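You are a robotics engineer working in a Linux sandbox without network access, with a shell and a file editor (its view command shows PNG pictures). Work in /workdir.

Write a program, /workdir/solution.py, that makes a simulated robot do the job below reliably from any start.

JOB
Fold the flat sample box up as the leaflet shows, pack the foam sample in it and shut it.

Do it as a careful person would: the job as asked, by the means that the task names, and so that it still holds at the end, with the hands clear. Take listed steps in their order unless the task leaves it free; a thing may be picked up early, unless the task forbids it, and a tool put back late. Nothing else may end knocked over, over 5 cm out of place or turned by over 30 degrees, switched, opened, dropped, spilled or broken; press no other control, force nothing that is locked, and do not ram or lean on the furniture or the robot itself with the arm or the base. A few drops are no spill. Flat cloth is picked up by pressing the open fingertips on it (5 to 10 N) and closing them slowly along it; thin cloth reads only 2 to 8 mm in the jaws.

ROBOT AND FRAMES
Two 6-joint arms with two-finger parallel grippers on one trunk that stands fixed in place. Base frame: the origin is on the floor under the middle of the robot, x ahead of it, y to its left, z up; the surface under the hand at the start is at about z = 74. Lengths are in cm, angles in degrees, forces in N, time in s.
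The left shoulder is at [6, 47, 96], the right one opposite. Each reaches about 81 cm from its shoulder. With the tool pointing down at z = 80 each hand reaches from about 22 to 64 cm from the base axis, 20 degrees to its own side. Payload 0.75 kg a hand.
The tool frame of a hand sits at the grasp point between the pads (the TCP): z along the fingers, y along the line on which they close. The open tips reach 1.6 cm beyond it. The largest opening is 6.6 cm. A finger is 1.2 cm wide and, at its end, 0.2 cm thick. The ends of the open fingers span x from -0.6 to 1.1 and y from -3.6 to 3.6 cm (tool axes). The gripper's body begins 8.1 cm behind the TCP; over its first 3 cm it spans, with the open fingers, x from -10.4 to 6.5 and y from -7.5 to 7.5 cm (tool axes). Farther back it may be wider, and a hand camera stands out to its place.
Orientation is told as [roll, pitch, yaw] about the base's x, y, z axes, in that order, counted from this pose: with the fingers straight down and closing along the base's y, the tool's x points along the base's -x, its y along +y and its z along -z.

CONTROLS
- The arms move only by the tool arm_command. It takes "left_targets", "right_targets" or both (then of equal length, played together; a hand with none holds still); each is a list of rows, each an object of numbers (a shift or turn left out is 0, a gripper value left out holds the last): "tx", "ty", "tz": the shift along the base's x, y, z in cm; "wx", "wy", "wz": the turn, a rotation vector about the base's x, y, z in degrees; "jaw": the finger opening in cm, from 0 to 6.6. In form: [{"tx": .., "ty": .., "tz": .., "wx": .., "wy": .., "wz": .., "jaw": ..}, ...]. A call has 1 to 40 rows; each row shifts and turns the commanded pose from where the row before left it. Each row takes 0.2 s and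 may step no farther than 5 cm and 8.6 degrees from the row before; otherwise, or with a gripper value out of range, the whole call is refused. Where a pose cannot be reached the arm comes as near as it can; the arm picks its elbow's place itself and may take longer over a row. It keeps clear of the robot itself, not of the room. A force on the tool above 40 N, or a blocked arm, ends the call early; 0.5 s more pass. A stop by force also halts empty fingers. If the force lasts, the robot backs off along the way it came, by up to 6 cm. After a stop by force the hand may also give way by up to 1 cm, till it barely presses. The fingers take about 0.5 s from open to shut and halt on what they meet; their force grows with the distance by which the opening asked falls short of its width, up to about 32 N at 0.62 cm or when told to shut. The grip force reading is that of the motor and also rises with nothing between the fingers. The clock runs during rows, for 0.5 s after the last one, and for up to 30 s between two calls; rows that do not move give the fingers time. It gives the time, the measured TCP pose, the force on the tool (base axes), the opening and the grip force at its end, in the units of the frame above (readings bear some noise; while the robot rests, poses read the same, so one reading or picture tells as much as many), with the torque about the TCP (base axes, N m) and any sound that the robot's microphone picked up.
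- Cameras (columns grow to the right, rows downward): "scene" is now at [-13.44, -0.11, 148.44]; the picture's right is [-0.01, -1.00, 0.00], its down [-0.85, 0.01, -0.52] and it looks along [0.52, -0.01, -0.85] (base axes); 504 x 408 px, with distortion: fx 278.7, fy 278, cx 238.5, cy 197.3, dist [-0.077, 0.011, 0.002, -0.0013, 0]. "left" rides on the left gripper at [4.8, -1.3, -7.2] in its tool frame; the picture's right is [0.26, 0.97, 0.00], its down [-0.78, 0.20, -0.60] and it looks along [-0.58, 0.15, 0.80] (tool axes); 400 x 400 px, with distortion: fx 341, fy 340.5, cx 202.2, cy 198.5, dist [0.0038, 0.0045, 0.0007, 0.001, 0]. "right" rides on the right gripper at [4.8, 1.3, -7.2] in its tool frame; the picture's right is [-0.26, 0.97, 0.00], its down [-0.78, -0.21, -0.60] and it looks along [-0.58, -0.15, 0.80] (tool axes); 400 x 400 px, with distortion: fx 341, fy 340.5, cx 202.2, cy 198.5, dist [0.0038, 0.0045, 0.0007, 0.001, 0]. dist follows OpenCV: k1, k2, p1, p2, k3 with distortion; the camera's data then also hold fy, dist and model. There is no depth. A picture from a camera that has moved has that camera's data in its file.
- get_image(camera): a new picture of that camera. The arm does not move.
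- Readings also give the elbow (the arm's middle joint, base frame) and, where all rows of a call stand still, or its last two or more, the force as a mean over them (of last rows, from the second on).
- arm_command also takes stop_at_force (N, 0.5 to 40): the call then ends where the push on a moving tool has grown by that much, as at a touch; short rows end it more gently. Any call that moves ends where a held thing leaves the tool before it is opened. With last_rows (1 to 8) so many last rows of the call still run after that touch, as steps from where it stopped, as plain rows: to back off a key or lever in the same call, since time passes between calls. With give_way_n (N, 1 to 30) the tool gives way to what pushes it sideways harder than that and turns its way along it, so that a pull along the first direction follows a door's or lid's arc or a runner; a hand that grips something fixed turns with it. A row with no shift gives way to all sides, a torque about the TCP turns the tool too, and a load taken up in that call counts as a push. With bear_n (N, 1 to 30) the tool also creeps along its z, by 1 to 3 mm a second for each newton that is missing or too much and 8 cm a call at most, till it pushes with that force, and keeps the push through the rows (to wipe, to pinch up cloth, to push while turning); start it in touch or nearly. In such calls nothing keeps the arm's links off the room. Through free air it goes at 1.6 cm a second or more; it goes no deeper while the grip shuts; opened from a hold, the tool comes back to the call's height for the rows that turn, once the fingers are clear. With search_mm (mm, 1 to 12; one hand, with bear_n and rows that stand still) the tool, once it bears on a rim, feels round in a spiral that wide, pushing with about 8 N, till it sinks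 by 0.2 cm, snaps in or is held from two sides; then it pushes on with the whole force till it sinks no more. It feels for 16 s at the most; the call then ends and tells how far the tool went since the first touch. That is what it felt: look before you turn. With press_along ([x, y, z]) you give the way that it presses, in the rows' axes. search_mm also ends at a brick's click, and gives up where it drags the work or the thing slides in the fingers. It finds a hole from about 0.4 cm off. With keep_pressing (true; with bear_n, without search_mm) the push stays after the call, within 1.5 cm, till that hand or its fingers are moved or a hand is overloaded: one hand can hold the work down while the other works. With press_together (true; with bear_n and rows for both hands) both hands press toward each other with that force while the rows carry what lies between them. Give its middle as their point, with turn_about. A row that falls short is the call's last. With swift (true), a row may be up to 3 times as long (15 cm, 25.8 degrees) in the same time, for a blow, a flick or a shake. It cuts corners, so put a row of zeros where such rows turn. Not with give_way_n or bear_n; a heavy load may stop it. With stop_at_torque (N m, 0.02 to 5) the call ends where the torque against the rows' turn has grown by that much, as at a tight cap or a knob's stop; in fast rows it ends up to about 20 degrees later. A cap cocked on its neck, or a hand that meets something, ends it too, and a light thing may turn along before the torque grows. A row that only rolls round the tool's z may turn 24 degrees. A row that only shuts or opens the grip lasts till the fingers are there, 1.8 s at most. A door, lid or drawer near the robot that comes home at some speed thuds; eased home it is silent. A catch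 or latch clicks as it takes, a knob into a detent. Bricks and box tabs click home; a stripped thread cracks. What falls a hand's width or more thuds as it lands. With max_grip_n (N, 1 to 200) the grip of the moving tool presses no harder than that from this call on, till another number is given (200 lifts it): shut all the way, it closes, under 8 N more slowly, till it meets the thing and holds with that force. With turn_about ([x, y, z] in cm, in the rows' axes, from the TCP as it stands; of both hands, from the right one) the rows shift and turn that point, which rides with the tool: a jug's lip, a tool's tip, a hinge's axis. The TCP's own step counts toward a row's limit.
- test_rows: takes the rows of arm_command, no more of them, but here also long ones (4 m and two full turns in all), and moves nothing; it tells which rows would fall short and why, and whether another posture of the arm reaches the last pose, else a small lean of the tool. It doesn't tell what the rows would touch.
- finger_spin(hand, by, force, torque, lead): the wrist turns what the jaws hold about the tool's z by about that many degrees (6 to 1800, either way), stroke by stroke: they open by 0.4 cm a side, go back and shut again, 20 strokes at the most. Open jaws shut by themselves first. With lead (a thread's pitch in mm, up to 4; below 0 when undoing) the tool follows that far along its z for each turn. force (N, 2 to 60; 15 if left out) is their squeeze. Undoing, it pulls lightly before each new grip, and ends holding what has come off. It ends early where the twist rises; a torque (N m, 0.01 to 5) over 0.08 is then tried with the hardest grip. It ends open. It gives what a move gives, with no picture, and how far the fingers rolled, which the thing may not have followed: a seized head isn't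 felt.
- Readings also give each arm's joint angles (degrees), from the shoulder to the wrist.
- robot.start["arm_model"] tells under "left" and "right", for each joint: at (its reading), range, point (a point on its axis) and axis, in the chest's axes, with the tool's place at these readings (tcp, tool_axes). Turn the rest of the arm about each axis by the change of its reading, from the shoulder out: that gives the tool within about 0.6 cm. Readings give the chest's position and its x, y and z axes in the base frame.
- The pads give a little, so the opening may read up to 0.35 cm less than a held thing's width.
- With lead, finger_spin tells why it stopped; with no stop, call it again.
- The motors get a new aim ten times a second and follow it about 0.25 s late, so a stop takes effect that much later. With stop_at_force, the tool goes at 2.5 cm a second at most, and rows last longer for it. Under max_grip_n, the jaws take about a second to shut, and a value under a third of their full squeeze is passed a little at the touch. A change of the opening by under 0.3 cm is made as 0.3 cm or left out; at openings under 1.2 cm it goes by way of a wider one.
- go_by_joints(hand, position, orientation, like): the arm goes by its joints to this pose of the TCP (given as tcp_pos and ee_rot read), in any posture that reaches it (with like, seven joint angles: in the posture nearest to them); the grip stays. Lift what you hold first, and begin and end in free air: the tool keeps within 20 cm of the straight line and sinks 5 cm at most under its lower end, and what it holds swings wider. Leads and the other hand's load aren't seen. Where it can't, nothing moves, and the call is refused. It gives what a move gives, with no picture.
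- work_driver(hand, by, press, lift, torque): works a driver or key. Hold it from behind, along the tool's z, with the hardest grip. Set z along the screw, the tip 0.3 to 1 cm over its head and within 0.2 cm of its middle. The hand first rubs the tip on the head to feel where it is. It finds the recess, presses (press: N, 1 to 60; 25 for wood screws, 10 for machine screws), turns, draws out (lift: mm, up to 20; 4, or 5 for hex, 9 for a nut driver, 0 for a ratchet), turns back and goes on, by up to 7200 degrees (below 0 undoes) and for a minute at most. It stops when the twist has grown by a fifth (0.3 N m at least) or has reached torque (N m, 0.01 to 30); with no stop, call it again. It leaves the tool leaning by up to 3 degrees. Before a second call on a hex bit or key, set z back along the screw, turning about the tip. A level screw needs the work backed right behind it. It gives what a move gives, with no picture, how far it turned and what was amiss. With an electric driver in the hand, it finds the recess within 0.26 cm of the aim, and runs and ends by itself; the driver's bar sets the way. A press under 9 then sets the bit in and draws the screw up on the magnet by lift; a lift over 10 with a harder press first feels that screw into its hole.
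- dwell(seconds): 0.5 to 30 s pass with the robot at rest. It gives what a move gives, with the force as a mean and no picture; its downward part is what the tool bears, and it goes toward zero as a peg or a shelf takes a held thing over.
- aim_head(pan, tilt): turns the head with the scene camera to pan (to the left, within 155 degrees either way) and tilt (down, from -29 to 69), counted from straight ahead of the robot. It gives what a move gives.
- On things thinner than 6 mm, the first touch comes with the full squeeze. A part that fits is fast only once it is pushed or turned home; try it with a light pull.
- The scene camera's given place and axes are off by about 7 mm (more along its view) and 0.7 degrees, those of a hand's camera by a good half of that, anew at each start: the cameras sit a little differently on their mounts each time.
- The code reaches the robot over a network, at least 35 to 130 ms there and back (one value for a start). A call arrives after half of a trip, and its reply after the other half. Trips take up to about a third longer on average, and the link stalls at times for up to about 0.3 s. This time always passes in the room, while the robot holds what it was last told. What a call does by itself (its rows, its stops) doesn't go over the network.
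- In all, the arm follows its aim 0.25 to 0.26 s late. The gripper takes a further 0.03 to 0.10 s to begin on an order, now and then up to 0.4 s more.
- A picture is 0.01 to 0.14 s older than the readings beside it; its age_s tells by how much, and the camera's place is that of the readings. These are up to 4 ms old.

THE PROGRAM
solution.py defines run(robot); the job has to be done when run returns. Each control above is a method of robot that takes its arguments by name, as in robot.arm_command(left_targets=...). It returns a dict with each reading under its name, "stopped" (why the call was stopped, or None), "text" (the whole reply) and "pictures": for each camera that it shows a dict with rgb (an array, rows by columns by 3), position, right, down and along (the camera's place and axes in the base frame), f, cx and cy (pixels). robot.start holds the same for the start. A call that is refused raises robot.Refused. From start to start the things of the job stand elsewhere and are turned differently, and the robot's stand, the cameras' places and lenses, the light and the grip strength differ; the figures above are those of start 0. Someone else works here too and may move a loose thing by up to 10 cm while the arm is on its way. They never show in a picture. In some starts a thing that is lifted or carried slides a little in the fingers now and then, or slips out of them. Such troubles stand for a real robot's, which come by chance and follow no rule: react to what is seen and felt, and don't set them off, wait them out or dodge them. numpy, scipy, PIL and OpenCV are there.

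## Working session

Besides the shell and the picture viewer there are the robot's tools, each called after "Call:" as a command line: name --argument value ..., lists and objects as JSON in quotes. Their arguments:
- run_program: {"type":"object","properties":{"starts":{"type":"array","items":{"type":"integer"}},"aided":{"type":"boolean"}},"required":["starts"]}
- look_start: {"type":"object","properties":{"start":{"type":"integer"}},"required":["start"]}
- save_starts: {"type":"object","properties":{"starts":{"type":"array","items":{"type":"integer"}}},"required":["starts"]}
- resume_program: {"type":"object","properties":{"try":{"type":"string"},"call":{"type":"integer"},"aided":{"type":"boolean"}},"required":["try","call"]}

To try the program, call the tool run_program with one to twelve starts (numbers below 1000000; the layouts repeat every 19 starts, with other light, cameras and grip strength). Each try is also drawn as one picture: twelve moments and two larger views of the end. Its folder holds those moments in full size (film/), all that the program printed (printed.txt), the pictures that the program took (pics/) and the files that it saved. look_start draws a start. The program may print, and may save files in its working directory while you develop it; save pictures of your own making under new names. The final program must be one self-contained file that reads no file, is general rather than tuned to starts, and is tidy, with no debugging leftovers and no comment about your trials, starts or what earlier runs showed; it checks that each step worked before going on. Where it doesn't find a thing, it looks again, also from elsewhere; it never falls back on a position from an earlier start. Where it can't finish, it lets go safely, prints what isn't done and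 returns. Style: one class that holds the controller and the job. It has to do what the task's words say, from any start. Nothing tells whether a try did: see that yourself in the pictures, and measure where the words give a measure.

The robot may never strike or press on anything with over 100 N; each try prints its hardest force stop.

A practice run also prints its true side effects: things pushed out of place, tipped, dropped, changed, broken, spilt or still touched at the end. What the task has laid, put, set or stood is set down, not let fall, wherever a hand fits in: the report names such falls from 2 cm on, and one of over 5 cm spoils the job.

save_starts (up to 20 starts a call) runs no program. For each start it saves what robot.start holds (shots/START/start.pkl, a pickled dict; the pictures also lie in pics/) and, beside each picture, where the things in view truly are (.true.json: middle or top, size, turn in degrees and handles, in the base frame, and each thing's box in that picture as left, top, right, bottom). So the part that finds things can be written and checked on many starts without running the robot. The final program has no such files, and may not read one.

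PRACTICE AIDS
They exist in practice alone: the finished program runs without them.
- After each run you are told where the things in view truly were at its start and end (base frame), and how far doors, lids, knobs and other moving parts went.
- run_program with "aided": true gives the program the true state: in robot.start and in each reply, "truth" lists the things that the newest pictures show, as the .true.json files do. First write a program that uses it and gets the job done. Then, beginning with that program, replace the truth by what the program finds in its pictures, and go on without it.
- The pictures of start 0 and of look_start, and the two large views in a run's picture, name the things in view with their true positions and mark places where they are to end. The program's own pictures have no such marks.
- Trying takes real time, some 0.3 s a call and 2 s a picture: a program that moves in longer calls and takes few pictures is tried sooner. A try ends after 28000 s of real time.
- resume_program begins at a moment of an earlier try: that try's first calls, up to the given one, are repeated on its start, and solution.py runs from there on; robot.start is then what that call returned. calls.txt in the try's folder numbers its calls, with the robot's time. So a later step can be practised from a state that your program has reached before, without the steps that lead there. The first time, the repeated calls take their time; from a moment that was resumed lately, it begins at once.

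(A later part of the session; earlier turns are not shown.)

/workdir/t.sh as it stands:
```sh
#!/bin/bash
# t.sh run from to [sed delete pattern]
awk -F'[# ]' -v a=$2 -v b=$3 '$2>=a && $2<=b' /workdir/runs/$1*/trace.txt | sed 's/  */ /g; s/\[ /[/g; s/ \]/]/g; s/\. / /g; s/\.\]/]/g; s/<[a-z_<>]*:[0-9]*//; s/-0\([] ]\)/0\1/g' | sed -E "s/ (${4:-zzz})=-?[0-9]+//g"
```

View /workdir/runs/082_start13/film.png

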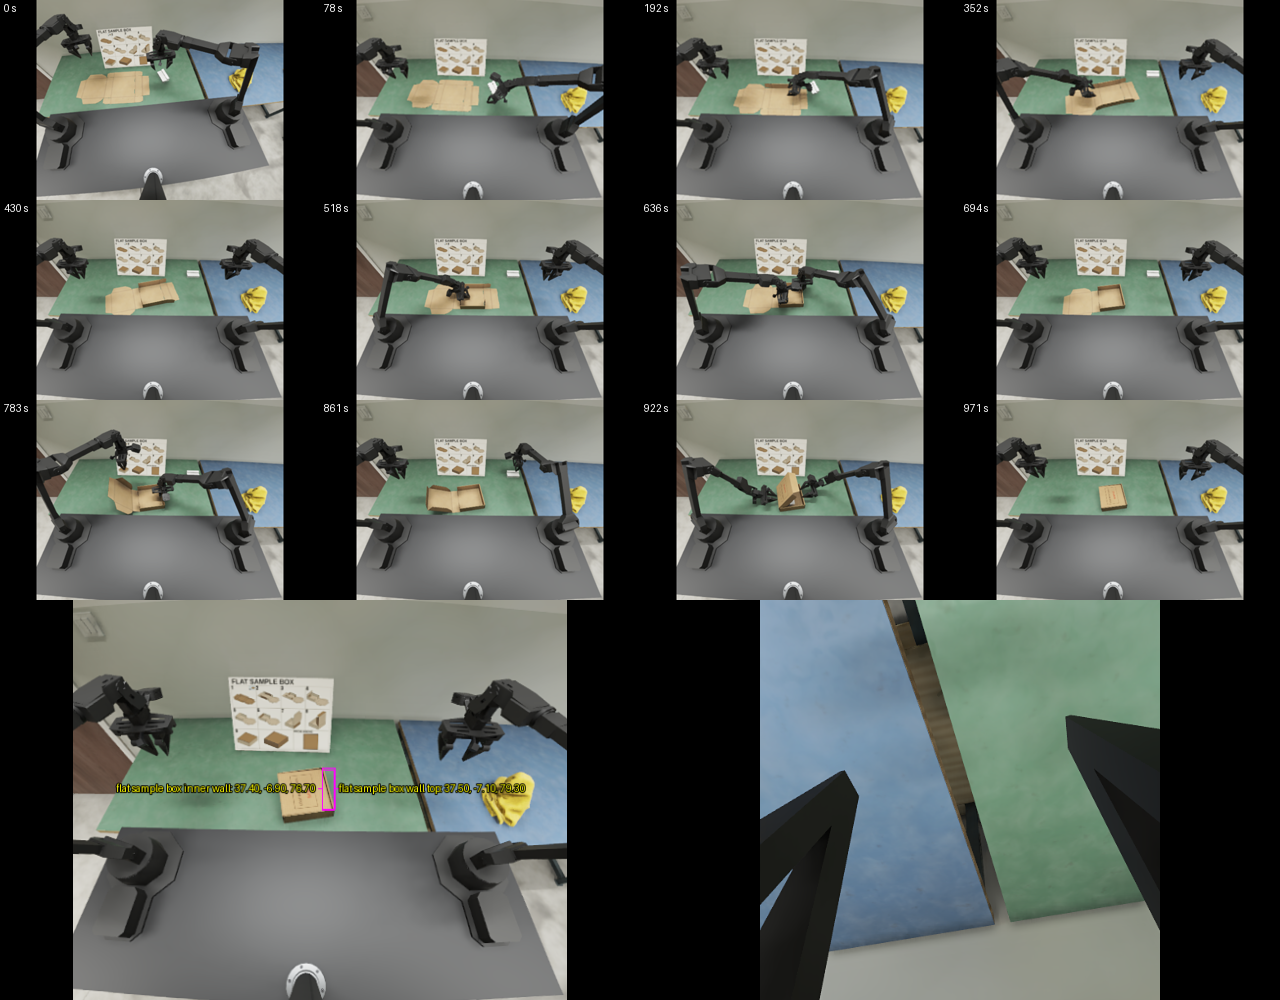

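```bash
cd /workdir; ./t.sh 082_start8 428 481 'fs|ns|nfe|ffe|fbe|nbe|front|top|inner'; ./t.sh 082_start13 395 413 'fs|ns|nfe|ffe|fbe|nbe|front|top|inner'
```

```text
#428 travel:446 r:[-0.2 -8.3 9.1] miss[0.2 0.1 0.5] j6.59 [35.8 7.2 8.5] back=7 lid=27 flap=65 fw=90 nw=89
#430 hold:1138 r:[0.1 -8.3 6.5] miss[-0.1 0 0.1] j6.59 [35.8 7.2 8.5] back=7 lid=27 flap=65 fw=90 nw=89
#431 settle:361 r:[0.1 -8.2 6.6] miss[-0.1 0 0] j6.59 [35.8 7.2 8.5] back=7 lid=27 flap=65 fw=90 nw=89
#432 hold:1141 r:[0 -8.1 5.7] miss[0 -0.1 -0.1] j6.59 [35.8 7.2 8.5] back=7 lid=27 flap=65 fw=90 nw=89
#433 hold:1143 r:[0.1 -8 5.7] miss[0 -0.2 -0.1] j6.59 [35.8 7.2 8.3] back=7 lid=27 flap=65 fw=90 nw=89
#434 travel:446 l:[0.2 31.8 11.1] miss[-0.2 -0.1 0.4] j2.98 [35.8 7.2 8.4] back=7 lid=27 flap=65 fw=90 nw=89
#435 put_wings_in:1758 l:[0.3 11 4.4] miss[-0.3 0.4 -1.2] j3.01 [35.8 7.2 8.3] back=69 lid=41 flap=65 fw=90 nw=89
#436 put_wings_in:1758 l:[0.1 9.9 3.9] miss[0 -0.3 0.2] j2.98 [35.8 7.2 8.3] back=82 lid=42 flap=65 fw=90 nw=89
#438 put_wings_in:1761 l:[0 2.9 8.1] miss[0.1 -0.2 0.4] j2.98 [35.8 7.2 8.3] back=91 lid=65 flap=65 nw=89
#440 put_wings_in:1767 r:[0 -15.7 11.4] miss[0 0.1 -0.2] j6.59 [35.9 6.9 8] lid=66 flap=52 nw=89
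#441 travel:446 r:[-0.1 -6.3 15.2] miss[0.1 0.1 0.1] j5.7 [35.9 6.8 8.1] lid=66 flap=55 nw=89
#442 tuck_flap:1772 r:[0.1 -6.6 11.2] miss[-0.1 0 -0.3] j5.7 [35.9 6.8 8.1] lid=68 flap=60 nw=89
#443 tuck_flap:1773 l:[-0.1 8.8 3.8] miss[0.1 0.4 0.2] j2.98 [35.9 6.8 8.1] lid=68 flap=60 nw=89
#444 tuck_flap:1774 r:[0.2 -5.8 9.6] miss[-0.3 0.2 0.2] j3.49 [36 6.7 8.4] lid=74 flap=125 nw=89
#445 tuck_flap:1775 r:[0 -6 7.1] miss[0 -0.1 0.1] j3.52 [36 6.7 8] lid=80 flap=124 nw=89
#446 tuck_flap:1776 r:[-0.3 -7.6 7.6] miss[0.3 -0.4 -0.7] j6.59 [35.8 6.4 7.8] lid=76 flap=94 nw=89
#448 tuck_flap:1781 l:[0.2 14 4.3] miss[-0.2 0.2 -0.2] j2.98 [35.8 6.4 7.8] lid=76 flap=94 nw=89
#449 shut_lid:1742 r:[0.3 -7 7.2] miss[-0.1 -1.5 -3.4] j6.59 [36.2 6.2 7.8] lid=79 flap=91 nw=89
#451 lift_off:1157 r:[0 -8.7 10.3] miss[-0.1 0.3 0.5] j6.59 [36.3 5 8] lid=69 flap=70 nw=89
#452 travel:446 l:[-0.2 31.9 26.6] miss[0 -0.7 0] j2.98 [36.3 5 8] lid=69 flap=70 nw=89
#453 travel:446 l:[0.1 33.7 28.4] miss[0.2 0 0] j2.98 [36.3 5 8] lid=69 flap=70 nw=89
#454 travel:446 r:[-11.2 -45.6 28.8] miss[-0.1 0.1 -0.4] j6.59 lid=45 flap=70 nw=89
#457 travel:446 r:[0.1 -8.4 8.8] miss[-0.1 0.2 0.8] j6.59 [36.3 4.8 8.1] back=46 lid=45 flap=70 fw=90 nw=89
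#459 hold:1138 r:[-0.1 -8.2 6.7] miss[0.1 0 -0.1] j6.59 [36.3 4.8 8.1] back=46 lid=45 flap=70 fw=90 nw=89
#460 settle:361 r:[-0.1 -8.1 6.5] miss[0.1 0 0.1] j6.59 [36.3 4.8 8.1] back=46 lid=45 flap=70 fw=90 nw=89
#461 settle:361 r:[0.1 -8.2 6.6] miss[-0.1 0 0] j6.59 [36.3 4.8 8.1] back=46 lid=45 flap=70 fw=90 nw=89
#462 settle:361 r:[0.1 -8.2 6.8] miss[-0.1 0 -0.2] j6.59 [36.3 4.8 8.1] back=46 lid=45 flap=70 fw=90 nw=89
#463 hold:1141 r:[0 -8.1 5.8] miss[0 -0.1 -0.2] j6.59 [36.3 4.8 8.1] back=46 lid=45 flap=70 fw=90 nw=89
#464 hold:1143 r:[0.1 -8.1 5.7] miss[-0.1 -0.2 -0.1] j6.59 [36.3 4.8 8.1] back=46 lid=45 flap=70 fw=90 nw=89
#465 travel:446 l:[0.1 17.5 14.5] miss[-0.1 0 0.5] j2.98 [36.3 4.8 8.1] back=46 lid=45 flap=70 fw=90 nw=89
#466 put_wings_in:1758 l:[0.1 9.4 4.6] miss[-0.1 0.1 -0.5] j2.98 [36.3 4.8 8] back=87 lid=50 flap=70 fw=90 nw=89
#468 put_wings_in:1761 l:[-0.2 2.7 8.2] miss[0.2 0 0.4] j2.98 [36.4 4.8 8] lid=65 flap=70 nw=89
#470 put_wings_in:1767 r:[0.2 -15.6 11.4] miss[-0.1 0 -0.1] j6.59 [36.4 4.8 8] lid=65 flap=63 nw=89
#471 travel:446 r:[-0.1 -6.4 15.3] miss[0.1 0.2 0] j5.7 [36.4 4.7 8] lid=65 flap=63 nw=89
#472 tuck_flap:1772 r:[0.1 -6.5 10.9] miss[-0.1 -0.1 0] j5.7 [36.4 4.7 8] lid=69 flap=63 nw=89
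#473 tuck_flap:1773 l:[0.2 9.2 4.1] miss[-0.2 0 -0.1] j2.98 [36.4 4.7 8] lid=70 flap=64 nw=89
#474 tuck_flap:1774 r:[0 -5.7 9.8] miss[-0.1 0.1 0] j3.58 [36.4 4.5 8.4] lid=74 flap=118 nw=89
#475 tuck_flap:1775 r:[0 -6.2 7] miss[0 0.1 0.2] j3.55 [36.4 4.6 8.1] lid=82 flap=117 nw=89
#476 tuck_flap:1776 r:[-0.3 -7.6 7.4] miss[0.3 -0.4 -0.5] j6.59 [36.3 4.5 8] lid=78 flap=70 nw=89
#478 let_go:1795 l:[0.5 13.8 9.6] miss[-0.2 0.1 -0.2] j2.98 [36.3 4.5 8] lid=78 flap=70 nw=89
#479 travel:446 l:[0.2 35.8 28.6] miss[0 -0.2 -0.2] j2.98 [36.3 4.5 8] lid=77 flap=70 nw=89
#480 let_go:1795 r:[-0.2 -9.8 14.6] miss[-0.1 0.1 0] j6.59 [36.4 4.3 8.2] lid=54 flap=70 nw=89
#481 travel:446 r:[-11.7 -43.5 28.7] miss[0 0 -0.3] j6.59 lid=52 flap=70 nw=89
#395 put_wings_in:1758 l:[-0.1 9.4 4.3] miss[0 0.1 -0.2] j2.98 [35.6 3.1 10.7] tilt 1 back=86 lid=37 flap=66 fw=92 nw=92
#397 put_wings_in:1761 l:[0.1 2.5 8.8] miss[-0.1 0.1 -0.3] j2.98 [35.6 3.1 10.7] back=90 lid=61 flap=66 fw=92 nw=92
#399 put_wings_in:1767 r:[-0.1 -15.7 11.2] miss[0 0.1 0.1] j6.6 [35.6 3 10.3] back=90 lid=62 flap=66 fw=92 nw=92
#400 travel:446 r:[-0.1 -6.5 15.2] miss[0.1 0.3 0.1] j5.71 [35.6 2.9 10.3] back=90 lid=62 flap=66 fw=92 nw=92
#401 tuck_flap:1772 r:[0.1 -6.4 11] miss[-0.1 -0.2 -0.1] j5.71 [35.6 2.9 10.3] back=88 lid=68 flap=67 fw=92 nw=92
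#402 tuck_flap:1773 l:[-0.1 9 4.1] miss[0 0.3 -0.1] j2.98 [35.6 2.8 10.5] back=88 lid=68 flap=71 fw=92 nw=92
#403 tuck_flap:1774 r:[0.2 -5.9 9.6] miss[-0.3 0.4 0.1] j3.48 [35.8 2.7 10.9] back=88 lid=72 flap=119 fw=92 nw=92
#404 tuck_flap:1775 r:[0 -6 7.2] miss[0.1 -0.1 0] j3.48 [35.7 2.7 10.3] back=89 lid=78 flap=123 fw=92 nw=92
#405 tuck_flap:1776 r:[-0.2 -7.9 7.1] miss[0.2 -0.2 -0.3] j6.58 [35.6 2.3 10.2] back=89 lid=79 flap=95 fw=92 nw=92
#407 tuck_flap:1781 l:[0.1 14 4.3] miss[-0.1 0.2 -0.2] j2.98 [35.6 2.3 10.2] back=89 lid=79 fw=92 nw=92
#408 shut_lid:1742 r:[0 -8.4 3.8] miss[0 0 0] j6.58 [35.9 1.6 10.2] back=89 lid=93 fw=92 nw=92
#410 lift_off:1157 r:[0.1 -8.5 10.5] miss[-0.1 0.1 0.3] j6.58 [35.9 1.6 10.2] back=89 lid=93 fw=92 nw=92
#411 travel:446 l:[2 38.5 28.7] miss[-0.2 -0.3 -0.3] j2.98 [35.9 1.6 10.2] back=89 lid=93 fw=92 nw=92
#412 travel:446 r:[-12.3 -40.5 28.6] miss[0.1 -0.1 -0.2] j6.58 back=89
```

```bash
cd /workdir; ./t.sh 082_start8 354 404 'fs|ns|nfe|ffe|fbe|nbe|front|top|inner'; cat dev/vw.py
```

```text
#354 travel:446 l:[-15.6 24.6 21.7] miss[0.1 0 -0.5] j3.49 [42.6 -2.4 31] tilt 1 back=27 lid=32 flap=-4 nw=17
#355 roll:1199 l:[-12.6 20.6 13.6] miss[-0.1 0 0.7] j3.49 [42.6 -2.3 30.9] tilt 1 back=27 lid=32 flap=-4 nw=17
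#356 settle:361 l:[-12.7 20.5 14.6] miss[-0.1 0 -0.4] j3.49 [42.6 -2.3 30.8] tilt 1 back=27 lid=32 flap=-4 nw=17
#357 settle:361 l:[-12.5 20.6 14.1] miss[-0.1 -0.1 0.2] j3.49 [42.6 -2.3 30.9] tilt 1 back=27 lid=32 flap=-4 nw=17
#358 settle:361 l:[-12.6 20.6 14.4] miss[-0.1 0 -0.1] j3.49 [42.6 -2.3 30.8] tilt 1 back=27 lid=32 flap=-4 nw=17
#359 roll:1201 l:[-12.7 20.6 14] miss[0 0 0.3] j0.1 [42.6 -2.3 31] tilt 2 back=24 lid=34 flap=-4 nw=11
#360 roll:1206 l:[-6.5 16.3 17] miss[0.2 0.4 -0.4] j0.1 [42.4 -2.5 32] tilt 3 back=33 lid=38 flap=-16 fw=91 nw=148
#361 roll:1206 l:[-6.4 17.2 16.5] miss[0.5 0.2 -0.1] j0.19 [42.4 -2.6 32.2] tilt 3 back=30 lid=39 flap=-18 fw=91 nw=153
#363 roll:1209 l:[-8.8 14.7 25.7] miss[-0.4 -0.1 0.1] j2.69 [42.7 -2.4 31.1] tilt 2 back=26 lid=32 flap=-4 nw=89
#365 travel:446 l:[12 42 28.8] miss[-0.2 0.1 -0.4] j2.69 [42.7 -2.3 31] tilt 2 back=26 lid=32 flap=-4 fw=91
#366 lift_off:1157 r:[-0.8 -8.7 8.5] miss[0.1 0 -0.1] j3.04 [42.6 -2.2 31] back=25 lid=30 flap=-4 nw=89
#367 travel:446 r:[-29.9 -26.4 28.8] miss[-0.2 0.2 -0.4] j3.04 [42.7 -2.2 31] back=25 lid=30 flap=-4 fw=91 nw=89
#368 travel:446 l:[10.9 2 9.5] miss[0.4 0 0.6] j4.0 [42.6 -2.2 31] back=25 lid=30 fw=91 nw=89
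#369 travel:446 l:[9.9 -0.1 8] miss[0 0.1 0] j4.0 [42.6 -2.2 31] back=25 lid=30 fw=91 nw=89
#371 pinch:1149 l:[9.8 0 2.3] miss[0.1 0.1 0] j4.0 [42.7 -2.2 30.9] back=20 lid=27 fw=91 nw=89
#372 pinch:1151 l:[9.7 0 2.1] miss[0.2 0.1 0.2] j0.1 [42.6 -2.2 30.9] back=20 lid=27 fw=91 nw=89
#373 drag:1290 l:[8.2 6.5 2.2] miss[-0.1 0 0.1] j0.1 [36.6 6.4 6] back=20 lid=27 fw=91 nw=89
#374 drag:1291 l:[8 6.8 2.3] miss[0.1 -0.1 0] j0.1 [36.3 6.6 6.2] back=20 lid=27 fw=91 nw=89
#375 lift_off:1157 l:[9.7 0.1 9.5] miss[0.1 0 -0.2] j2.98 [36.3 6.6 6.3] back=20 lid=27 fw=91 nw=89
#376 travel:446 l:[-1.1 33.9 28.8] miss[-0.1 -0.2 -0.4] j2.98 [36.3 6.6 6.4] back=20 lid=27 flap=-4 fw=91 nw=89
#378 travel:446 r:[0.4 -10.8 9.3] miss[0.6 -0.2 0.7] j4.03 [36.3 6.6 6.3] back=20 lid=27 flap=-4 nw=89
#379 travel:446 r:[0.2 -8.9 8.1] miss[-0.2 0.1 -0.1] j4.03 [36.3 6.6 6.3] back=20 lid=27 flap=-4 nw=89
#381 pinch:1149 r:[-0.1 -8.7 1.4] miss[0.1 -0.1 0] j4.03 [36.3 6.6 6.3] back=20 lid=27 flap=-4 nw=89
#382 settle:361 r:[-0.1 -8.9 1.2] miss[0.1 0.1 0.2] j4.03 [36.3 6.6 6.3] back=20 lid=27 flap=-4 nw=89
#383 settle:361 r:[-0.2 -8.7 1.2] miss[0.2 0 0.2] j4.03 [36.3 6.6 6.3] back=20 lid=27 flap=-4 nw=89
#384 settle:361 r:[0 -8.7 1.4] miss[0 -0.1 0] j4.03 [36.3 6.6 6.3] back=20 lid=27 flap=-4 nw=89
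#385 pinch:1151 r:[0.1 -8.9 1.3] miss[-0.1 0 0.1] j0.54 [36.1 7 7.5] back=21 lid=27 flap=-4 nw=89
#386 travel:446 l:[0 27.6 21.1] miss[0 0.1 0.5] j4.0 [36 6.9 7.8] lid=27 flap=-4 fw=91 nw=89
#387 take_flap:1694 l:[0 24.7 18] miss[0 -0.2 0] j4.0 [36 6.9 7.8] lid=26 flap=-4 fw=91 nw=89
#388 settle:361 l:[0 24.4 18] miss[-0.1 0.1 0] j4.0 [36 6.9 7.8] lid=26 flap=-4 fw=91 nw=89
#389 take_flap:1696 l:[0.1 24.5 18.4] miss[-0.1 0 -0.4] j0.0 [36 7 8] lid=26 flap=-4 fw=91 nw=89
#390 bend_flap:1703 l:[-0.1 27.7 9.5] miss[0.1 0 0] j0.0 [35.9 7 8.2] back=8 lid=19 flap=-4 fw=91 nw=89
#392 bend_flap:1707 l:[0 25.4 19.2] miss[0 0.1 -0.2] j3.01 [35.9 7 8.4] lid=19 flap=-4 fw=91 nw=89
#394 travel:446 l:[-0.3 37.5 21.5] miss[-0.1 -0.1 -0.1] j4.0 [35.9 7 8.4] tilt 1 back=8 lid=19 flap=-4 fw=91
#395 travel:446 l:[-0.1 34.6 12.9] miss[0.1 -0.1 0.3] j4.0 [35.9 7 8.4] tilt 1 lid=19 flap=-4 fw=91 nw=89
#396 take_flap:1694 l:[-0.1 31 10] miss[0.1 0 0] j4.0 [35.9 7.1 8.6] tilt 1 lid=19 flap=-4 fw=91 nw=89
#397 take_flap:1696 l:[-0.1 30.9 10] miss[0 0.1 0.1] j0.1 [35.9 7.1 8.4] lid=20 flap=14 fw=91 nw=89
#398 bend_flap:1703 l:[-0.1 27.6 9.6] miss[0.1 0.2 -0.1] j0.1 [35.9 7.1 8.7] tilt 1 back=2 lid=25 flap=118 fw=91 nw=89
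#400 bend_flap:1707 l:[-0.1 25.4 19.2] miss[0.1 0.1 -0.2] j2.98 [35.9 7.1 8.4] lid=27 flap=65 fw=91 nw=89
#402 travel:446 l:[0.1 33 28.6] miss[0.1 -0.1 -0.2] j2.98 [35.9 7.2 8.5] back=10 lid=27 flap=65 fw=91
#403 lift_off:1157 r:[-0.1 -9.2 8.3] miss[0 -0.1 0.1] j3.04 [35.8 7.2 8.4] back=7 lid=27 flap=65 fw=90
#404 travel:446 r:[-9.6 -44.3 28.6] miss[0.1 0.2 -0.5] j3.04 [35.8 7.2 8.4] back=7 lid=27 flap=65 fw=90 nw=89
exec(open('/workdir/dev/pics.py').read())
def replay(run,ns):
    f=glob.glob(f'/workdir/runs/{run}*/log.pkl')[0]; L=pickle.load(open(f,'rb')); b=mk(int(f.split('start')[1].split('/')[0].split('_')[0])%19)
    for l in L:
        v=b.develop(dict(l['view']))
        if l['n'] in ns:
            b.mount[v['name']]=l['mount']; b.offset=l['offset']; yield b,v,l
if __name__=='__main__':
    ims=[]
    for a in sys.argv[1:]:
        run,ns=a.split(':'); raw=ns.endswith('r')
        for b,v,l in replay(run,eval('['+ns.rstrip('r')+']')):
            box,fold=l.get('fit',(l['box'],l['fold']))
            ims.append(v['rgb'] if v['name']!='scene' else overlay(b,v,l['eye'],box,fold,4,raw=raw))
    show(ims,2)
```

```bash
cd /workdir; cat dev/ed.py; cat dev/plan.py
```

```text
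import re
A,B,C,D,E=['/workdir/src/'+n+'.py' for n in ('a_head','b_arm','c_eye','d_hand','e_job')]
def sub(f,a,b,c=1):
    s=open(f).read(); assert s.count(a)>=1,(f,a); open(f,'w').write(s.replace(a,b) if c==0 else s.replace(a,b,c))
def func(f,name,new):
    s=open(f).read()
    m=re.search(r'\n(    @staticmethod\n)?    def '+name+r'\(.*?(?=\n\n    (def |@|# -----)|\n\n\n|\n?\Z)',s,re.S); assert m,name
    open(f,'w').write(s[:m.start()]+('\n'+new.strip('\n') if new else '')+s[m.end()+(0 if new else 1):])
exec(open('/workdir/dev/pics.py').read())
import time
TB=[(44.5,8,0),(53,18,2),(47.5,16,0),(43,14,0),(53.5,4.5,0),(45,27,-1),(43.5,22,0),(46.5,25,3),(43,24.5,42.5),(50.5,12.5,-1),(48.5,25.5,0),(55.5,24.5,-1)]
def setup(n,cls=BoxPacker):
    class R: start=pickle.load(open(f'/workdir/shots/{n}/start.pkl','rb'))
    b=cls(R)
    for h in HANDS: b.goal[h]=b.home(h)
    b.box,L,b.foam=truths(n)
    v=b.develop(dict(R.start['pictures']['scene'],name='scene'))
    t,l=b.find_table(v)
    b.table=level(TB[n]) if n<12 else t
    b.leaflet=L if L is not None else (l if l is not None else b.table@level((8,5,0))@pose((0,0,-TABLE)))
    return b
class Sim(BoxPacker):
    """No robot: motions only check their ways."""
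    notes=None
    def say(s,*a): print('   ',*a)
    def play(s,h,steps,**o):
        q=np.array([p for p,_ in steps]); lw=s.leeway(h,q); rm=min(s.room(h,p,j) for p,j in steps)
        if lw<1 or rm<0.5:
            import inspect
            s.say('!!',h,f'leeway {lw:.0f} room {rm:.1f}',[f.function+':'+str(f.lineno) for f in inspect.stack(0)[1:6] if f.function not in('move','go')])
        s.goal[h],s.jaw[h]=steps[-1]; s.q[h]=s.goal[h]; s.rows=getattr(s,'rows',0)+len(steps)
        s.reading=dict(s.reading); s.reading[h+'_opening']=4 if o.get('max_grip_n')==4 or h in s.carrying else .6
    def dwell(s,t): s.clicks=2
    def look(s,free=None,hand=None):
        if free and 'front' in free and s.fold['front']>75: s.fold.update(front=90,top=90,inner=90)
        if hand: s.fold[list(free)[0]]=18
        for k in free or {}:
            if 'wing' in k and s.fold[k]>50: s.fold[k]=90
    def take_stock(s,free=None): pass
    def snap(s,c): return None
    def foam_stayed(s): return True
    def fit_foam(s,v,f): return f
    def drag(s,place,*a,**k):
        super().drag(place,*a,**k); s.say('drag to',place,'got',place_of(s.box))
    def carry_foam(s,t,*a,**k):
        f=s.foam; super().carry_foam(t,*a,**k); s.say('foam',place_of(f),'->',place_of(s.foam))
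    def arrange(s,o,*a,**k):
        t=time.process_time(); r=super().arrange(o,*a,**k)
        s.say('arranged',r,place_of(s.box),f'rate {s.rate(place_of(s.box),o[r],s.edge_points(np.eye(4),s.fold)[0][::3]):.1f} {time.process_time()-t:.0f}s'); return r
    def let_go(s):
        import traceback; s.say(traceback.format_exc()[-500:]); raise SystemExit
if __name__=='__main__':
  for n in map(int,sys.argv[1:]):
    b=setup(n,Sim); print(n,place_of(b.box),'table',place_of(b.table),'leaflet',place_of(b.leaflet),'foam',place_of(b.foam),flush=True)
    try:
        for st in (b.raise_sides,b.fold_ears,b.fold_front,b.prepare_lid,b.pack_foam,b.shut_lid): st()
        print('    rows',b.rows)
    except Stuck as e:
        import traceback; print('    STUCK',st.__name__,e,[f'{f.name}:{f.lineno}' for f in traceback.extract_tb(e.__traceback__)])
```

```bash
cd /workdir; ./t.sh 082_start8 63 74 ; ./t.sh 082_start13 43 52; ./t.sh 082_start13 53 80;  ./t.sh 082_start8 84 106; ./t.sh 082_start13 111 153 'fs'
```

```text
#63 travel:446 l:[0.1 0.2 7.9] miss[0.1 -0.2 0.3] j6.59 [35.3 11.3 60.8] 
#65 hold:1138 l:[0.1 0.1 1.2] miss[0 -0.1 0.2] j6.59 [35.3 11.3 60.8] 
#66 settle:361 l:[-0.3 -0.3 1.6] miss[-0.1 0.4 -0.2] j6.59 [35.3 11.3 60.8] 
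#67 settle:361 l:[-0.2 -0.3 1.7] miss[-0.1 0.3 -0.3] j6.59 [35.3 11.3 60.8] 
#68 settle:361 l:[0.2 0 1.2] miss[-0.1 -0.2 0.2] j6.59 [35.3 11.3 60.8] 
#69 hold:1141 l:[0.1 0 0.5] miss[-0.1 -0.1 -0.1] j6.59 [35.3 11.3 60.7] 
#70 hold:1143 l:[0.1 -0.1 0.4] miss[-0.1 0 0] j6.53 [35.4 11.2 60.9] 
#71 drag:1290 l:[-10 -4 0.4] miss[-1 -0.7 0] j6.5 [34.9 1.8 53.3] 
#72 drag:1291 l:[-11 -3.9 0.4] miss[-1.4 -0.6 0] j6.56 [34.5 1.1 51.8] 
#73 lift_off:1157 l:[-1.1 0.6 7.4] miss[0.1 0.1 0] j6.59 [34.1 0.9 50.9] 
#74 travel:446 l:[34.3 21.1 28.4] miss[0.2 -0.2 0] j6.59 [34.1 0.9 50.9] 
#43 travel:446 l:[-0.3 -0.1 7.9] miss[0.3 0.1 0.3] j6.6 [40.3 16.5 -2.8] 
#45 hold:1138 l:[0 0 1.4] miss[0 0 0] j6.6 [40.3 16.5 -2.8] 
#46 hold:1141 l:[0.1 -0.1 0.5] miss[0 0.1 -0.1] j6.6 [40.3 16.4 -2.5] 
#47 hold:1143 l:[0.1 -0.1 0.4] miss[-0.1 0.1 0] j6.6 [40.3 16.4 -2.5] 
#48 drag:1290 l:[-2.4 -6.8 0.5] miss[-1.3 -0.5 -0.1] j6.6 [38.2 10.5 -2.6] 
#49 drag:1291 l:[-3.3 -7.5 0.5] miss[-1.7 -0.3 -0.1] j6.55 [37.5 9.8 -2.3] 
#50 lift_off:1157 l:[-1.2 -0.6 7.6] miss[-0.1 0 -0.2] j6.6 [36.9 9.6 -2.6] 
#51 travel:446 l:[-6.9 30.8 28.6] miss[-0.2 -0.1 -0.2] j6.6 [36.9 9.6 -2.6] 
#53 travel:446 r:[0.1 -5.1 8.1] miss[-0.1 0.1 0.2] j6.6 [36.9 9.6 -2.6] 
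#55 hold:1138 r:[-0.1 -5 1.3] miss[0.1 0 0.1] j6.6 [36.9 9.6 -2.6] 
#56 settle:361 r:[0 -4.9 1.5] miss[0 -0.1 0] j6.6 [36.9 9.6 -2.6] 
#57 settle:361 r:[0 -5 1.4] miss[0 0 0] j6.6 [36.9 9.6 -2.6] 
#58 hold:1141 r:[0.1 -4.9 0.7] miss[-0.1 -0.1 -0.3] j6.6 [36.9 9.6 -2.6] 
#59 hold:1143 r:[0.1 -4.9 0.4] miss[-0.1 -0.1 0] j6.6 [36.9 9.6 -2.6] 
#60 travel:446 l:[12.3 4.7 7.1] miss[0 -0.2 0.3] j6.6 [37 9.7 -2.8] 
#62 pry:1176 l:[12.5 3.1 1.1] miss[0 0.1 -0.1] j6.6 [37 9.7 -2.8] 
#63 settle:361 l:[12.5 3.3 1] miss[0 -0.1 0] j6.6 [37 9.7 -2.8] 
#64 pry:1179 l:[11.7 3.6 0.2] miss[-1.5 -0.3 0.1] j6.6 [36.9 9.7 -2.2] 
#65 pry:1182 l:[11.4 3.9 0.4] miss[-1.2 -0.6 -0.4] j6.6 [36.7 9.8 -1.5] fs=2
#66 pry:1184 l:[10.3 3.8 3.6] miss[-0.9 -0.5 -0.2] j6.6 [36.6 9.8 -1.2] fs=40
#67 pry:1185 l:[11.8 2.7 3.2] miss[0.8 0.5 0.2] j6.6 [36.6 9.8 -1.2] fs=15
#70 raise_side:1505 l:[12.2 4.6 0.4] miss[0.1 -0.1 0.2] j6.6 [36.6 9.8 -1.4] fs=15
#71 raise_side:1506 l:[3.4 4.3 2.7] miss[-0.6 0.2 -0.5] j6.6 [36.6 9.8 -1.4] fs=140 fbe=-3
#72 settle:361 l:[3.3 4.3 2.6] miss[-0.5 0.2 -0.5] j6.6 [36.6 9.8 -1.2] fs=141 fbe=-7
#73 settle:361 l:[3.1 4.4 2.5] miss[-0.3 0.1 -0.4] j6.6 [36.6 9.9 -0.9] fs=144 fbe=-10
#74 settle:361 l:[3 4.4 2.4] miss[-0.2 0.1 -0.3] j6.6 [36.5 9.9 -0.9] fs=145 fbe=-15
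#76 raise_side:1511 l:[7.6 4.8 6.9] miss[1.1 -0.3 1.4] j6.6 [36.5 9.9 -0.6] fs=86 fbe=-8
#77 lift_off:1157 r:[0.4 -5.2 7.6] miss[-0.2 -0.1 -0.1] j6.6 [36.5 9.9 -0.3] fs=86 fbe=-8
#78 travel:446 l:[-6.9 30.4 28.6] miss[0.1 -0.2 -0.2] j6.6 [36.5 9.9 -0.3] fs=86 fbe=-8
#79 travel:446 r:[-4.6 -49.9 28.8] miss[-0.1 0.2 -0.4] j6.6 [36.5 9.9 -0.4] fs=86 fbe=-8
#84 travel:446 l:[12.4 4.7 6.8] miss[0.1 -0.2 0.6] j6.59 [34.1 1 50.9] 
#86 pry:1176 l:[12.6 3.5 0.7] miss[0.1 -0.2 0.3] j6.59 [34.1 1 50.9] 
#87 settle:361 l:[12.7 2.8 1.4] miss[-0.5 0.2 -0.4] j6.59 [34.1 1 50.9] 
#88 settle:361 l:[12.5 3 1.2] miss[-0.2 0.2 -0.1] j6.59 [34.1 1 50.9] 
#89 settle:361 l:[12.5 3.1 1] miss[-0.1 0.1 0] j6.59 [34.1 1 50.9] 
#90 pry:1179 l:[11.8 3.2 0.2] miss[-1.1 -1.2 0.1] j6.59 [34.1 1 50.9] 
#91 pry:1182 l:[11.8 3.2 0.2] miss[-1.1 -1.2 -0.1] j6.59 [34.1 1 50.9] 
#92 pry:1184 l:[9.5 3.1 3.4] miss[-0.2 0 0] j6.59 [34.1 1 50.9] fs=7
#93 pry:1185 l:[12.4 3.4 3.5] miss[0.2 0 -0.1] j6.59 [34.1 1 50.9] fs=7
#96 raise_side:1505 l:[12.4 4.5 0.3] miss[-0.1 -0.1 0.2] j6.59 [34.1 1 50.9] fs=7
#97 raise_side:1506 l:[3.4 4.1 2.7] miss[-0.7 -0.2 -0.6] j6.59 [34.1 1 50.9] fs=141 ffe=-7 fbe=-4
#98 settle:361 l:[3.2 4.2 2.5] miss[-0.5 -0.1 -0.3] j6.59 [34.1 1 50.9] fs=144 ffe=-11 fbe=-10
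#99 settle:361 l:[3.2 4.2 2.5] miss[-0.5 -0.1 -0.3] j6.59 [34.1 1 50.9] fs=144 ffe=-14 fbe=-14
#100 settle:361 l:[3.1 4.1 2.5] miss[-0.5 0 -0.3] j6.59 [34.1 1 50.9] fs=145 ffe=-15 fbe=-15
#102 raise_side:1511 l:[7.6 5.5 7.1] miss[1.5 0.2 1.3] j6.59 [34.1 1 50.9] fs=86 ffe=-6 fbe=-6
#103 lift_off:1157 r:[-0.1 -5.1 7.2] miss[0.1 0 0.2] j6.56 [34.1 1 50.9] fs=86 ffe=-6 fbe=-6
#104 travel:446 l:[28.4 26.5 28.7] miss[0.1 0 -0.3] j6.59 [34.1 1 50.9] fs=86 ffe=-6 fbe=-6
#105 travel:446 r:[-33.8 -23.7 28.8] miss[-0.2 0 -0.4] j6.56 [34.1 1 50.9] fs=86 fbe=-6
#111 travel:446 r:[-12.7 -3 7.9] miss[0.1 0.1 0.3] j1.49 [39 1.8 15.2] ffe=-8 fbe=-8
#113 hold:1138 r:[-12.9 -2.9 1.4] miss[0.3 0 -0.1] j1.49 [39 1.8 15.2] ffe=-8 fbe=-8
#114 settle:361 r:[-12.5 -3 1.3] miss[-0.1 0 0.1] j1.49 [39 1.8 15.2] ffe=-8 fbe=-8
#115 settle:361 r:[-12.6 -3.2 1.2] miss[0 0.2 0.1] j1.49 [39 1.8 15.2] ffe=-8 fbe=-8
#116 settle:361 r:[-12.6 -3 1.3] miss[0 0 0.1] j1.49 [39 1.8 15.2] ffe=-8 fbe=-8
#117 hold:1141 r:[-12.6 -2.9 0.4] miss[0 -0.1 -0.1] j1.49 [39 1.8 15.2] ffe=-8 fbe=-8
#118 hold:1143 r:[-12.6 -2.8 0.3] miss[0 -0.2 0] j1.49 [39 1.8 15.2] ffe=-8 fbe=-8
#119 travel:446 l:[9.6 3.7 7.8] miss[0.3 0.4 0.2] j3.98 [39.1 1.9 15.4] ffe=-8 fbe=-8
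#121 pinch:1149 l:[10.1 4.2 2.4] miss[-0.1 -0.2 -0.1] j3.98 [39.1 1.9 15.4] ffe=-8 fbe=-8
#122 settle:361 l:[9.8 3.9 2.2] miss[0.1 0.1 0.1] j3.98 [39.1 1.9 15.4] ffe=-8 fbe=-8
#123 settle:361 l:[10 3.9 2.3] miss[-0.1 0.1 0] j3.98 [39.1 1.9 15.4] ffe=-8 fbe=-8
#124 pinch:1151 l:[9.8 4 2.3] miss[0.2 0.1 0] j0.07 [39.1 1.9 15.3] ffe=-8 fbe=-8
#125 crack_near_side:1482 l:[3.5 4 14.4] miss[-0.1 0 0.4] j0.07 [36.8 1.3 15.1] tilt 42 back=12 lid=2 ffe=-8 fbe=-8 ns=41 nfe=1 nw=12
#127 crack_near_side:1484 l:[8.6 4 7.3] miss[0.2 0.1 -0.3] j0.07 [38.8 1.9 15.3] tilt 15 back=4 lid=2 ffe=-8 fbe=-8 ns=15 nfe=1 nw=4
#128 lift_off:1157 r:[-12.6 -2.9 7.3] miss[0 -0.1 0.1] j1.49 [38.8 1.9 15.1] tilt 14 back=1 lid=1 ffe=-8 fbe=-8 ns=15 nfe=1 nw=3
#129 crack_near_side:1486 l:[10.1 4 2.3] miss[-0.1 -0.1 0] j0.07 [39.4 2.1 15.3] ffe=-8 fbe=-8 ns=15 nfe=1 nw=1
#130 lift_off:1157 l:[9.7 3.8 9.2] miss[0.2 0.2 0.1] j2.98 [39.5 2.1 15.4] ffe=-8 fbe=-8 ns=15 nfe=1 nw=1
#131 travel:446 l:[2 39.2 28.5] miss[0 -0.1 -0.1] j2.98 [39.5 2.1 15.4] ffe=-8 fbe=-8 ns=15 nfe=1 nw=1
#132 travel:446 r:[-18.9 -38.1 28.5] miss[0.2 0 -0.1] j1.49 [39.5 2 15.5] fbe=-8 nfe=1 nw=1
#134 travel:446 l:[-0.1 12.1 7.8] miss[0.2 -0.1 0.5] j6.58 [39.5 2.1 15.4] ffe=-8 fbe=-8 ns=15 nfe=1 nw=1
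#136 hold:1138 l:[-0.2 11.8 1.4] miss[0.1 0.3 0] j6.58 [39.5 2.1 15.4] ffe=-8 fbe=-8 ns=15 nfe=1 nw=1
#137 settle:361 l:[0.3 11.8 1.9] miss[-0.3 0.1 -0.5] j6.58 [39.5 2.1 15.4] ffe=-8 fbe=-8 ns=15 nfe=1 nw=1
#138 settle:361 l:[0.3 11.8 1.6] miss[-0.4 0.1 -0.2] j6.58 [39.5 2.1 15.4] ffe=-8 fbe=-8 ns=15 nfe=1 nw=1
#139 settle:361 l:[0.1 11.9 1.4] miss[-0.2 0 0] j6.58 [39.5 2.1 15.4] ffe=-8 fbe=-8 ns=15 nfe=1 nw=1
#140 hold:1141 l:[0.1 11.8 0.5] miss[-0.1 0.1 -0.1] j6.6 [39.6 2 15.4] ffe=-8 fbe=-8 ns=15 nfe=1 nw=1
#141 hold:1143 l:[0.1 11.8 0.5] miss[-0.2 0.2 -0.1] j6.6 [39.6 2 15.3] ffe=-8 fbe=-8 ns=15 nfe=1 nw=1
#142 travel:446 r:[-12.2 -4.7 7] miss[-0.2 0.1 0.4] j6.6 [39.6 2 15.3] fbe=-8 ns=15 nfe=1 nw=1
#144 raise_side:1505 r:[-12.5 -4.4 0.5] miss[0.2 0 0.1] j6.6 [39.6 2 15.3] ffe=-8 fbe=-8 ns=15 nfe=1 nw=1
#145 raise_side:1506 r:[-2.9 -4.3 2.6] miss[0.2 -0.1 -0.4] j6.6 [39.6 1.9 15.7] ffe=-8 fbe=-8 ns=144 nfe=-3 nbe=-5 nw=1
#146 settle:361 r:[-2.8 -4.3 2.4] miss[0.1 -0.1 -0.2] j6.6 [39.6 1.9 15.7] ffe=-8 fbe=-8 ns=147 nfe=-9 nbe=-10 nw=1
#147 settle:361 r:[-2.7 -4.4 2.3] miss[-0.1 -0.2 -0.1] j6.6 [39.6 1.9 15.7] ffe=-8 fbe=-8 ns=150 nfe=-16 nbe=-16 nw=1
#149 raise_side:1511 r:[-8.3 -4.9 7.6] miss[-0.4 0.3 0.7] j6.6 [39.6 1.9 15.7] ffe=-8 fbe=-8 ns=88 nfe=-11 nbe=-11 nw=1
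#150 lift_off:1157 l:[-0.2 12 7.8] miss[-0.1 0.2 -0.4] j6.58 [39.6 1.9 15.7] ffe=-8 fbe=-8 ns=88 nfe=-11 nbe=-11 nw=1
#151 travel:446 r:[-19.4 -37.9 28.7] miss[-0.1 0 -0.3] j6.6 [39.6 1.9 15.7] ffe=-8 fbe=-8 ns=88 nfe=-11 nbe=-11 nw=1
#152 travel:446 l:[1.8 39.6 28.5] miss[0 -0.3 -0.1] j6.58 [39.7 1.9 15.6] fbe=-8 nfe=-11 nbe=-11 nw=1
```

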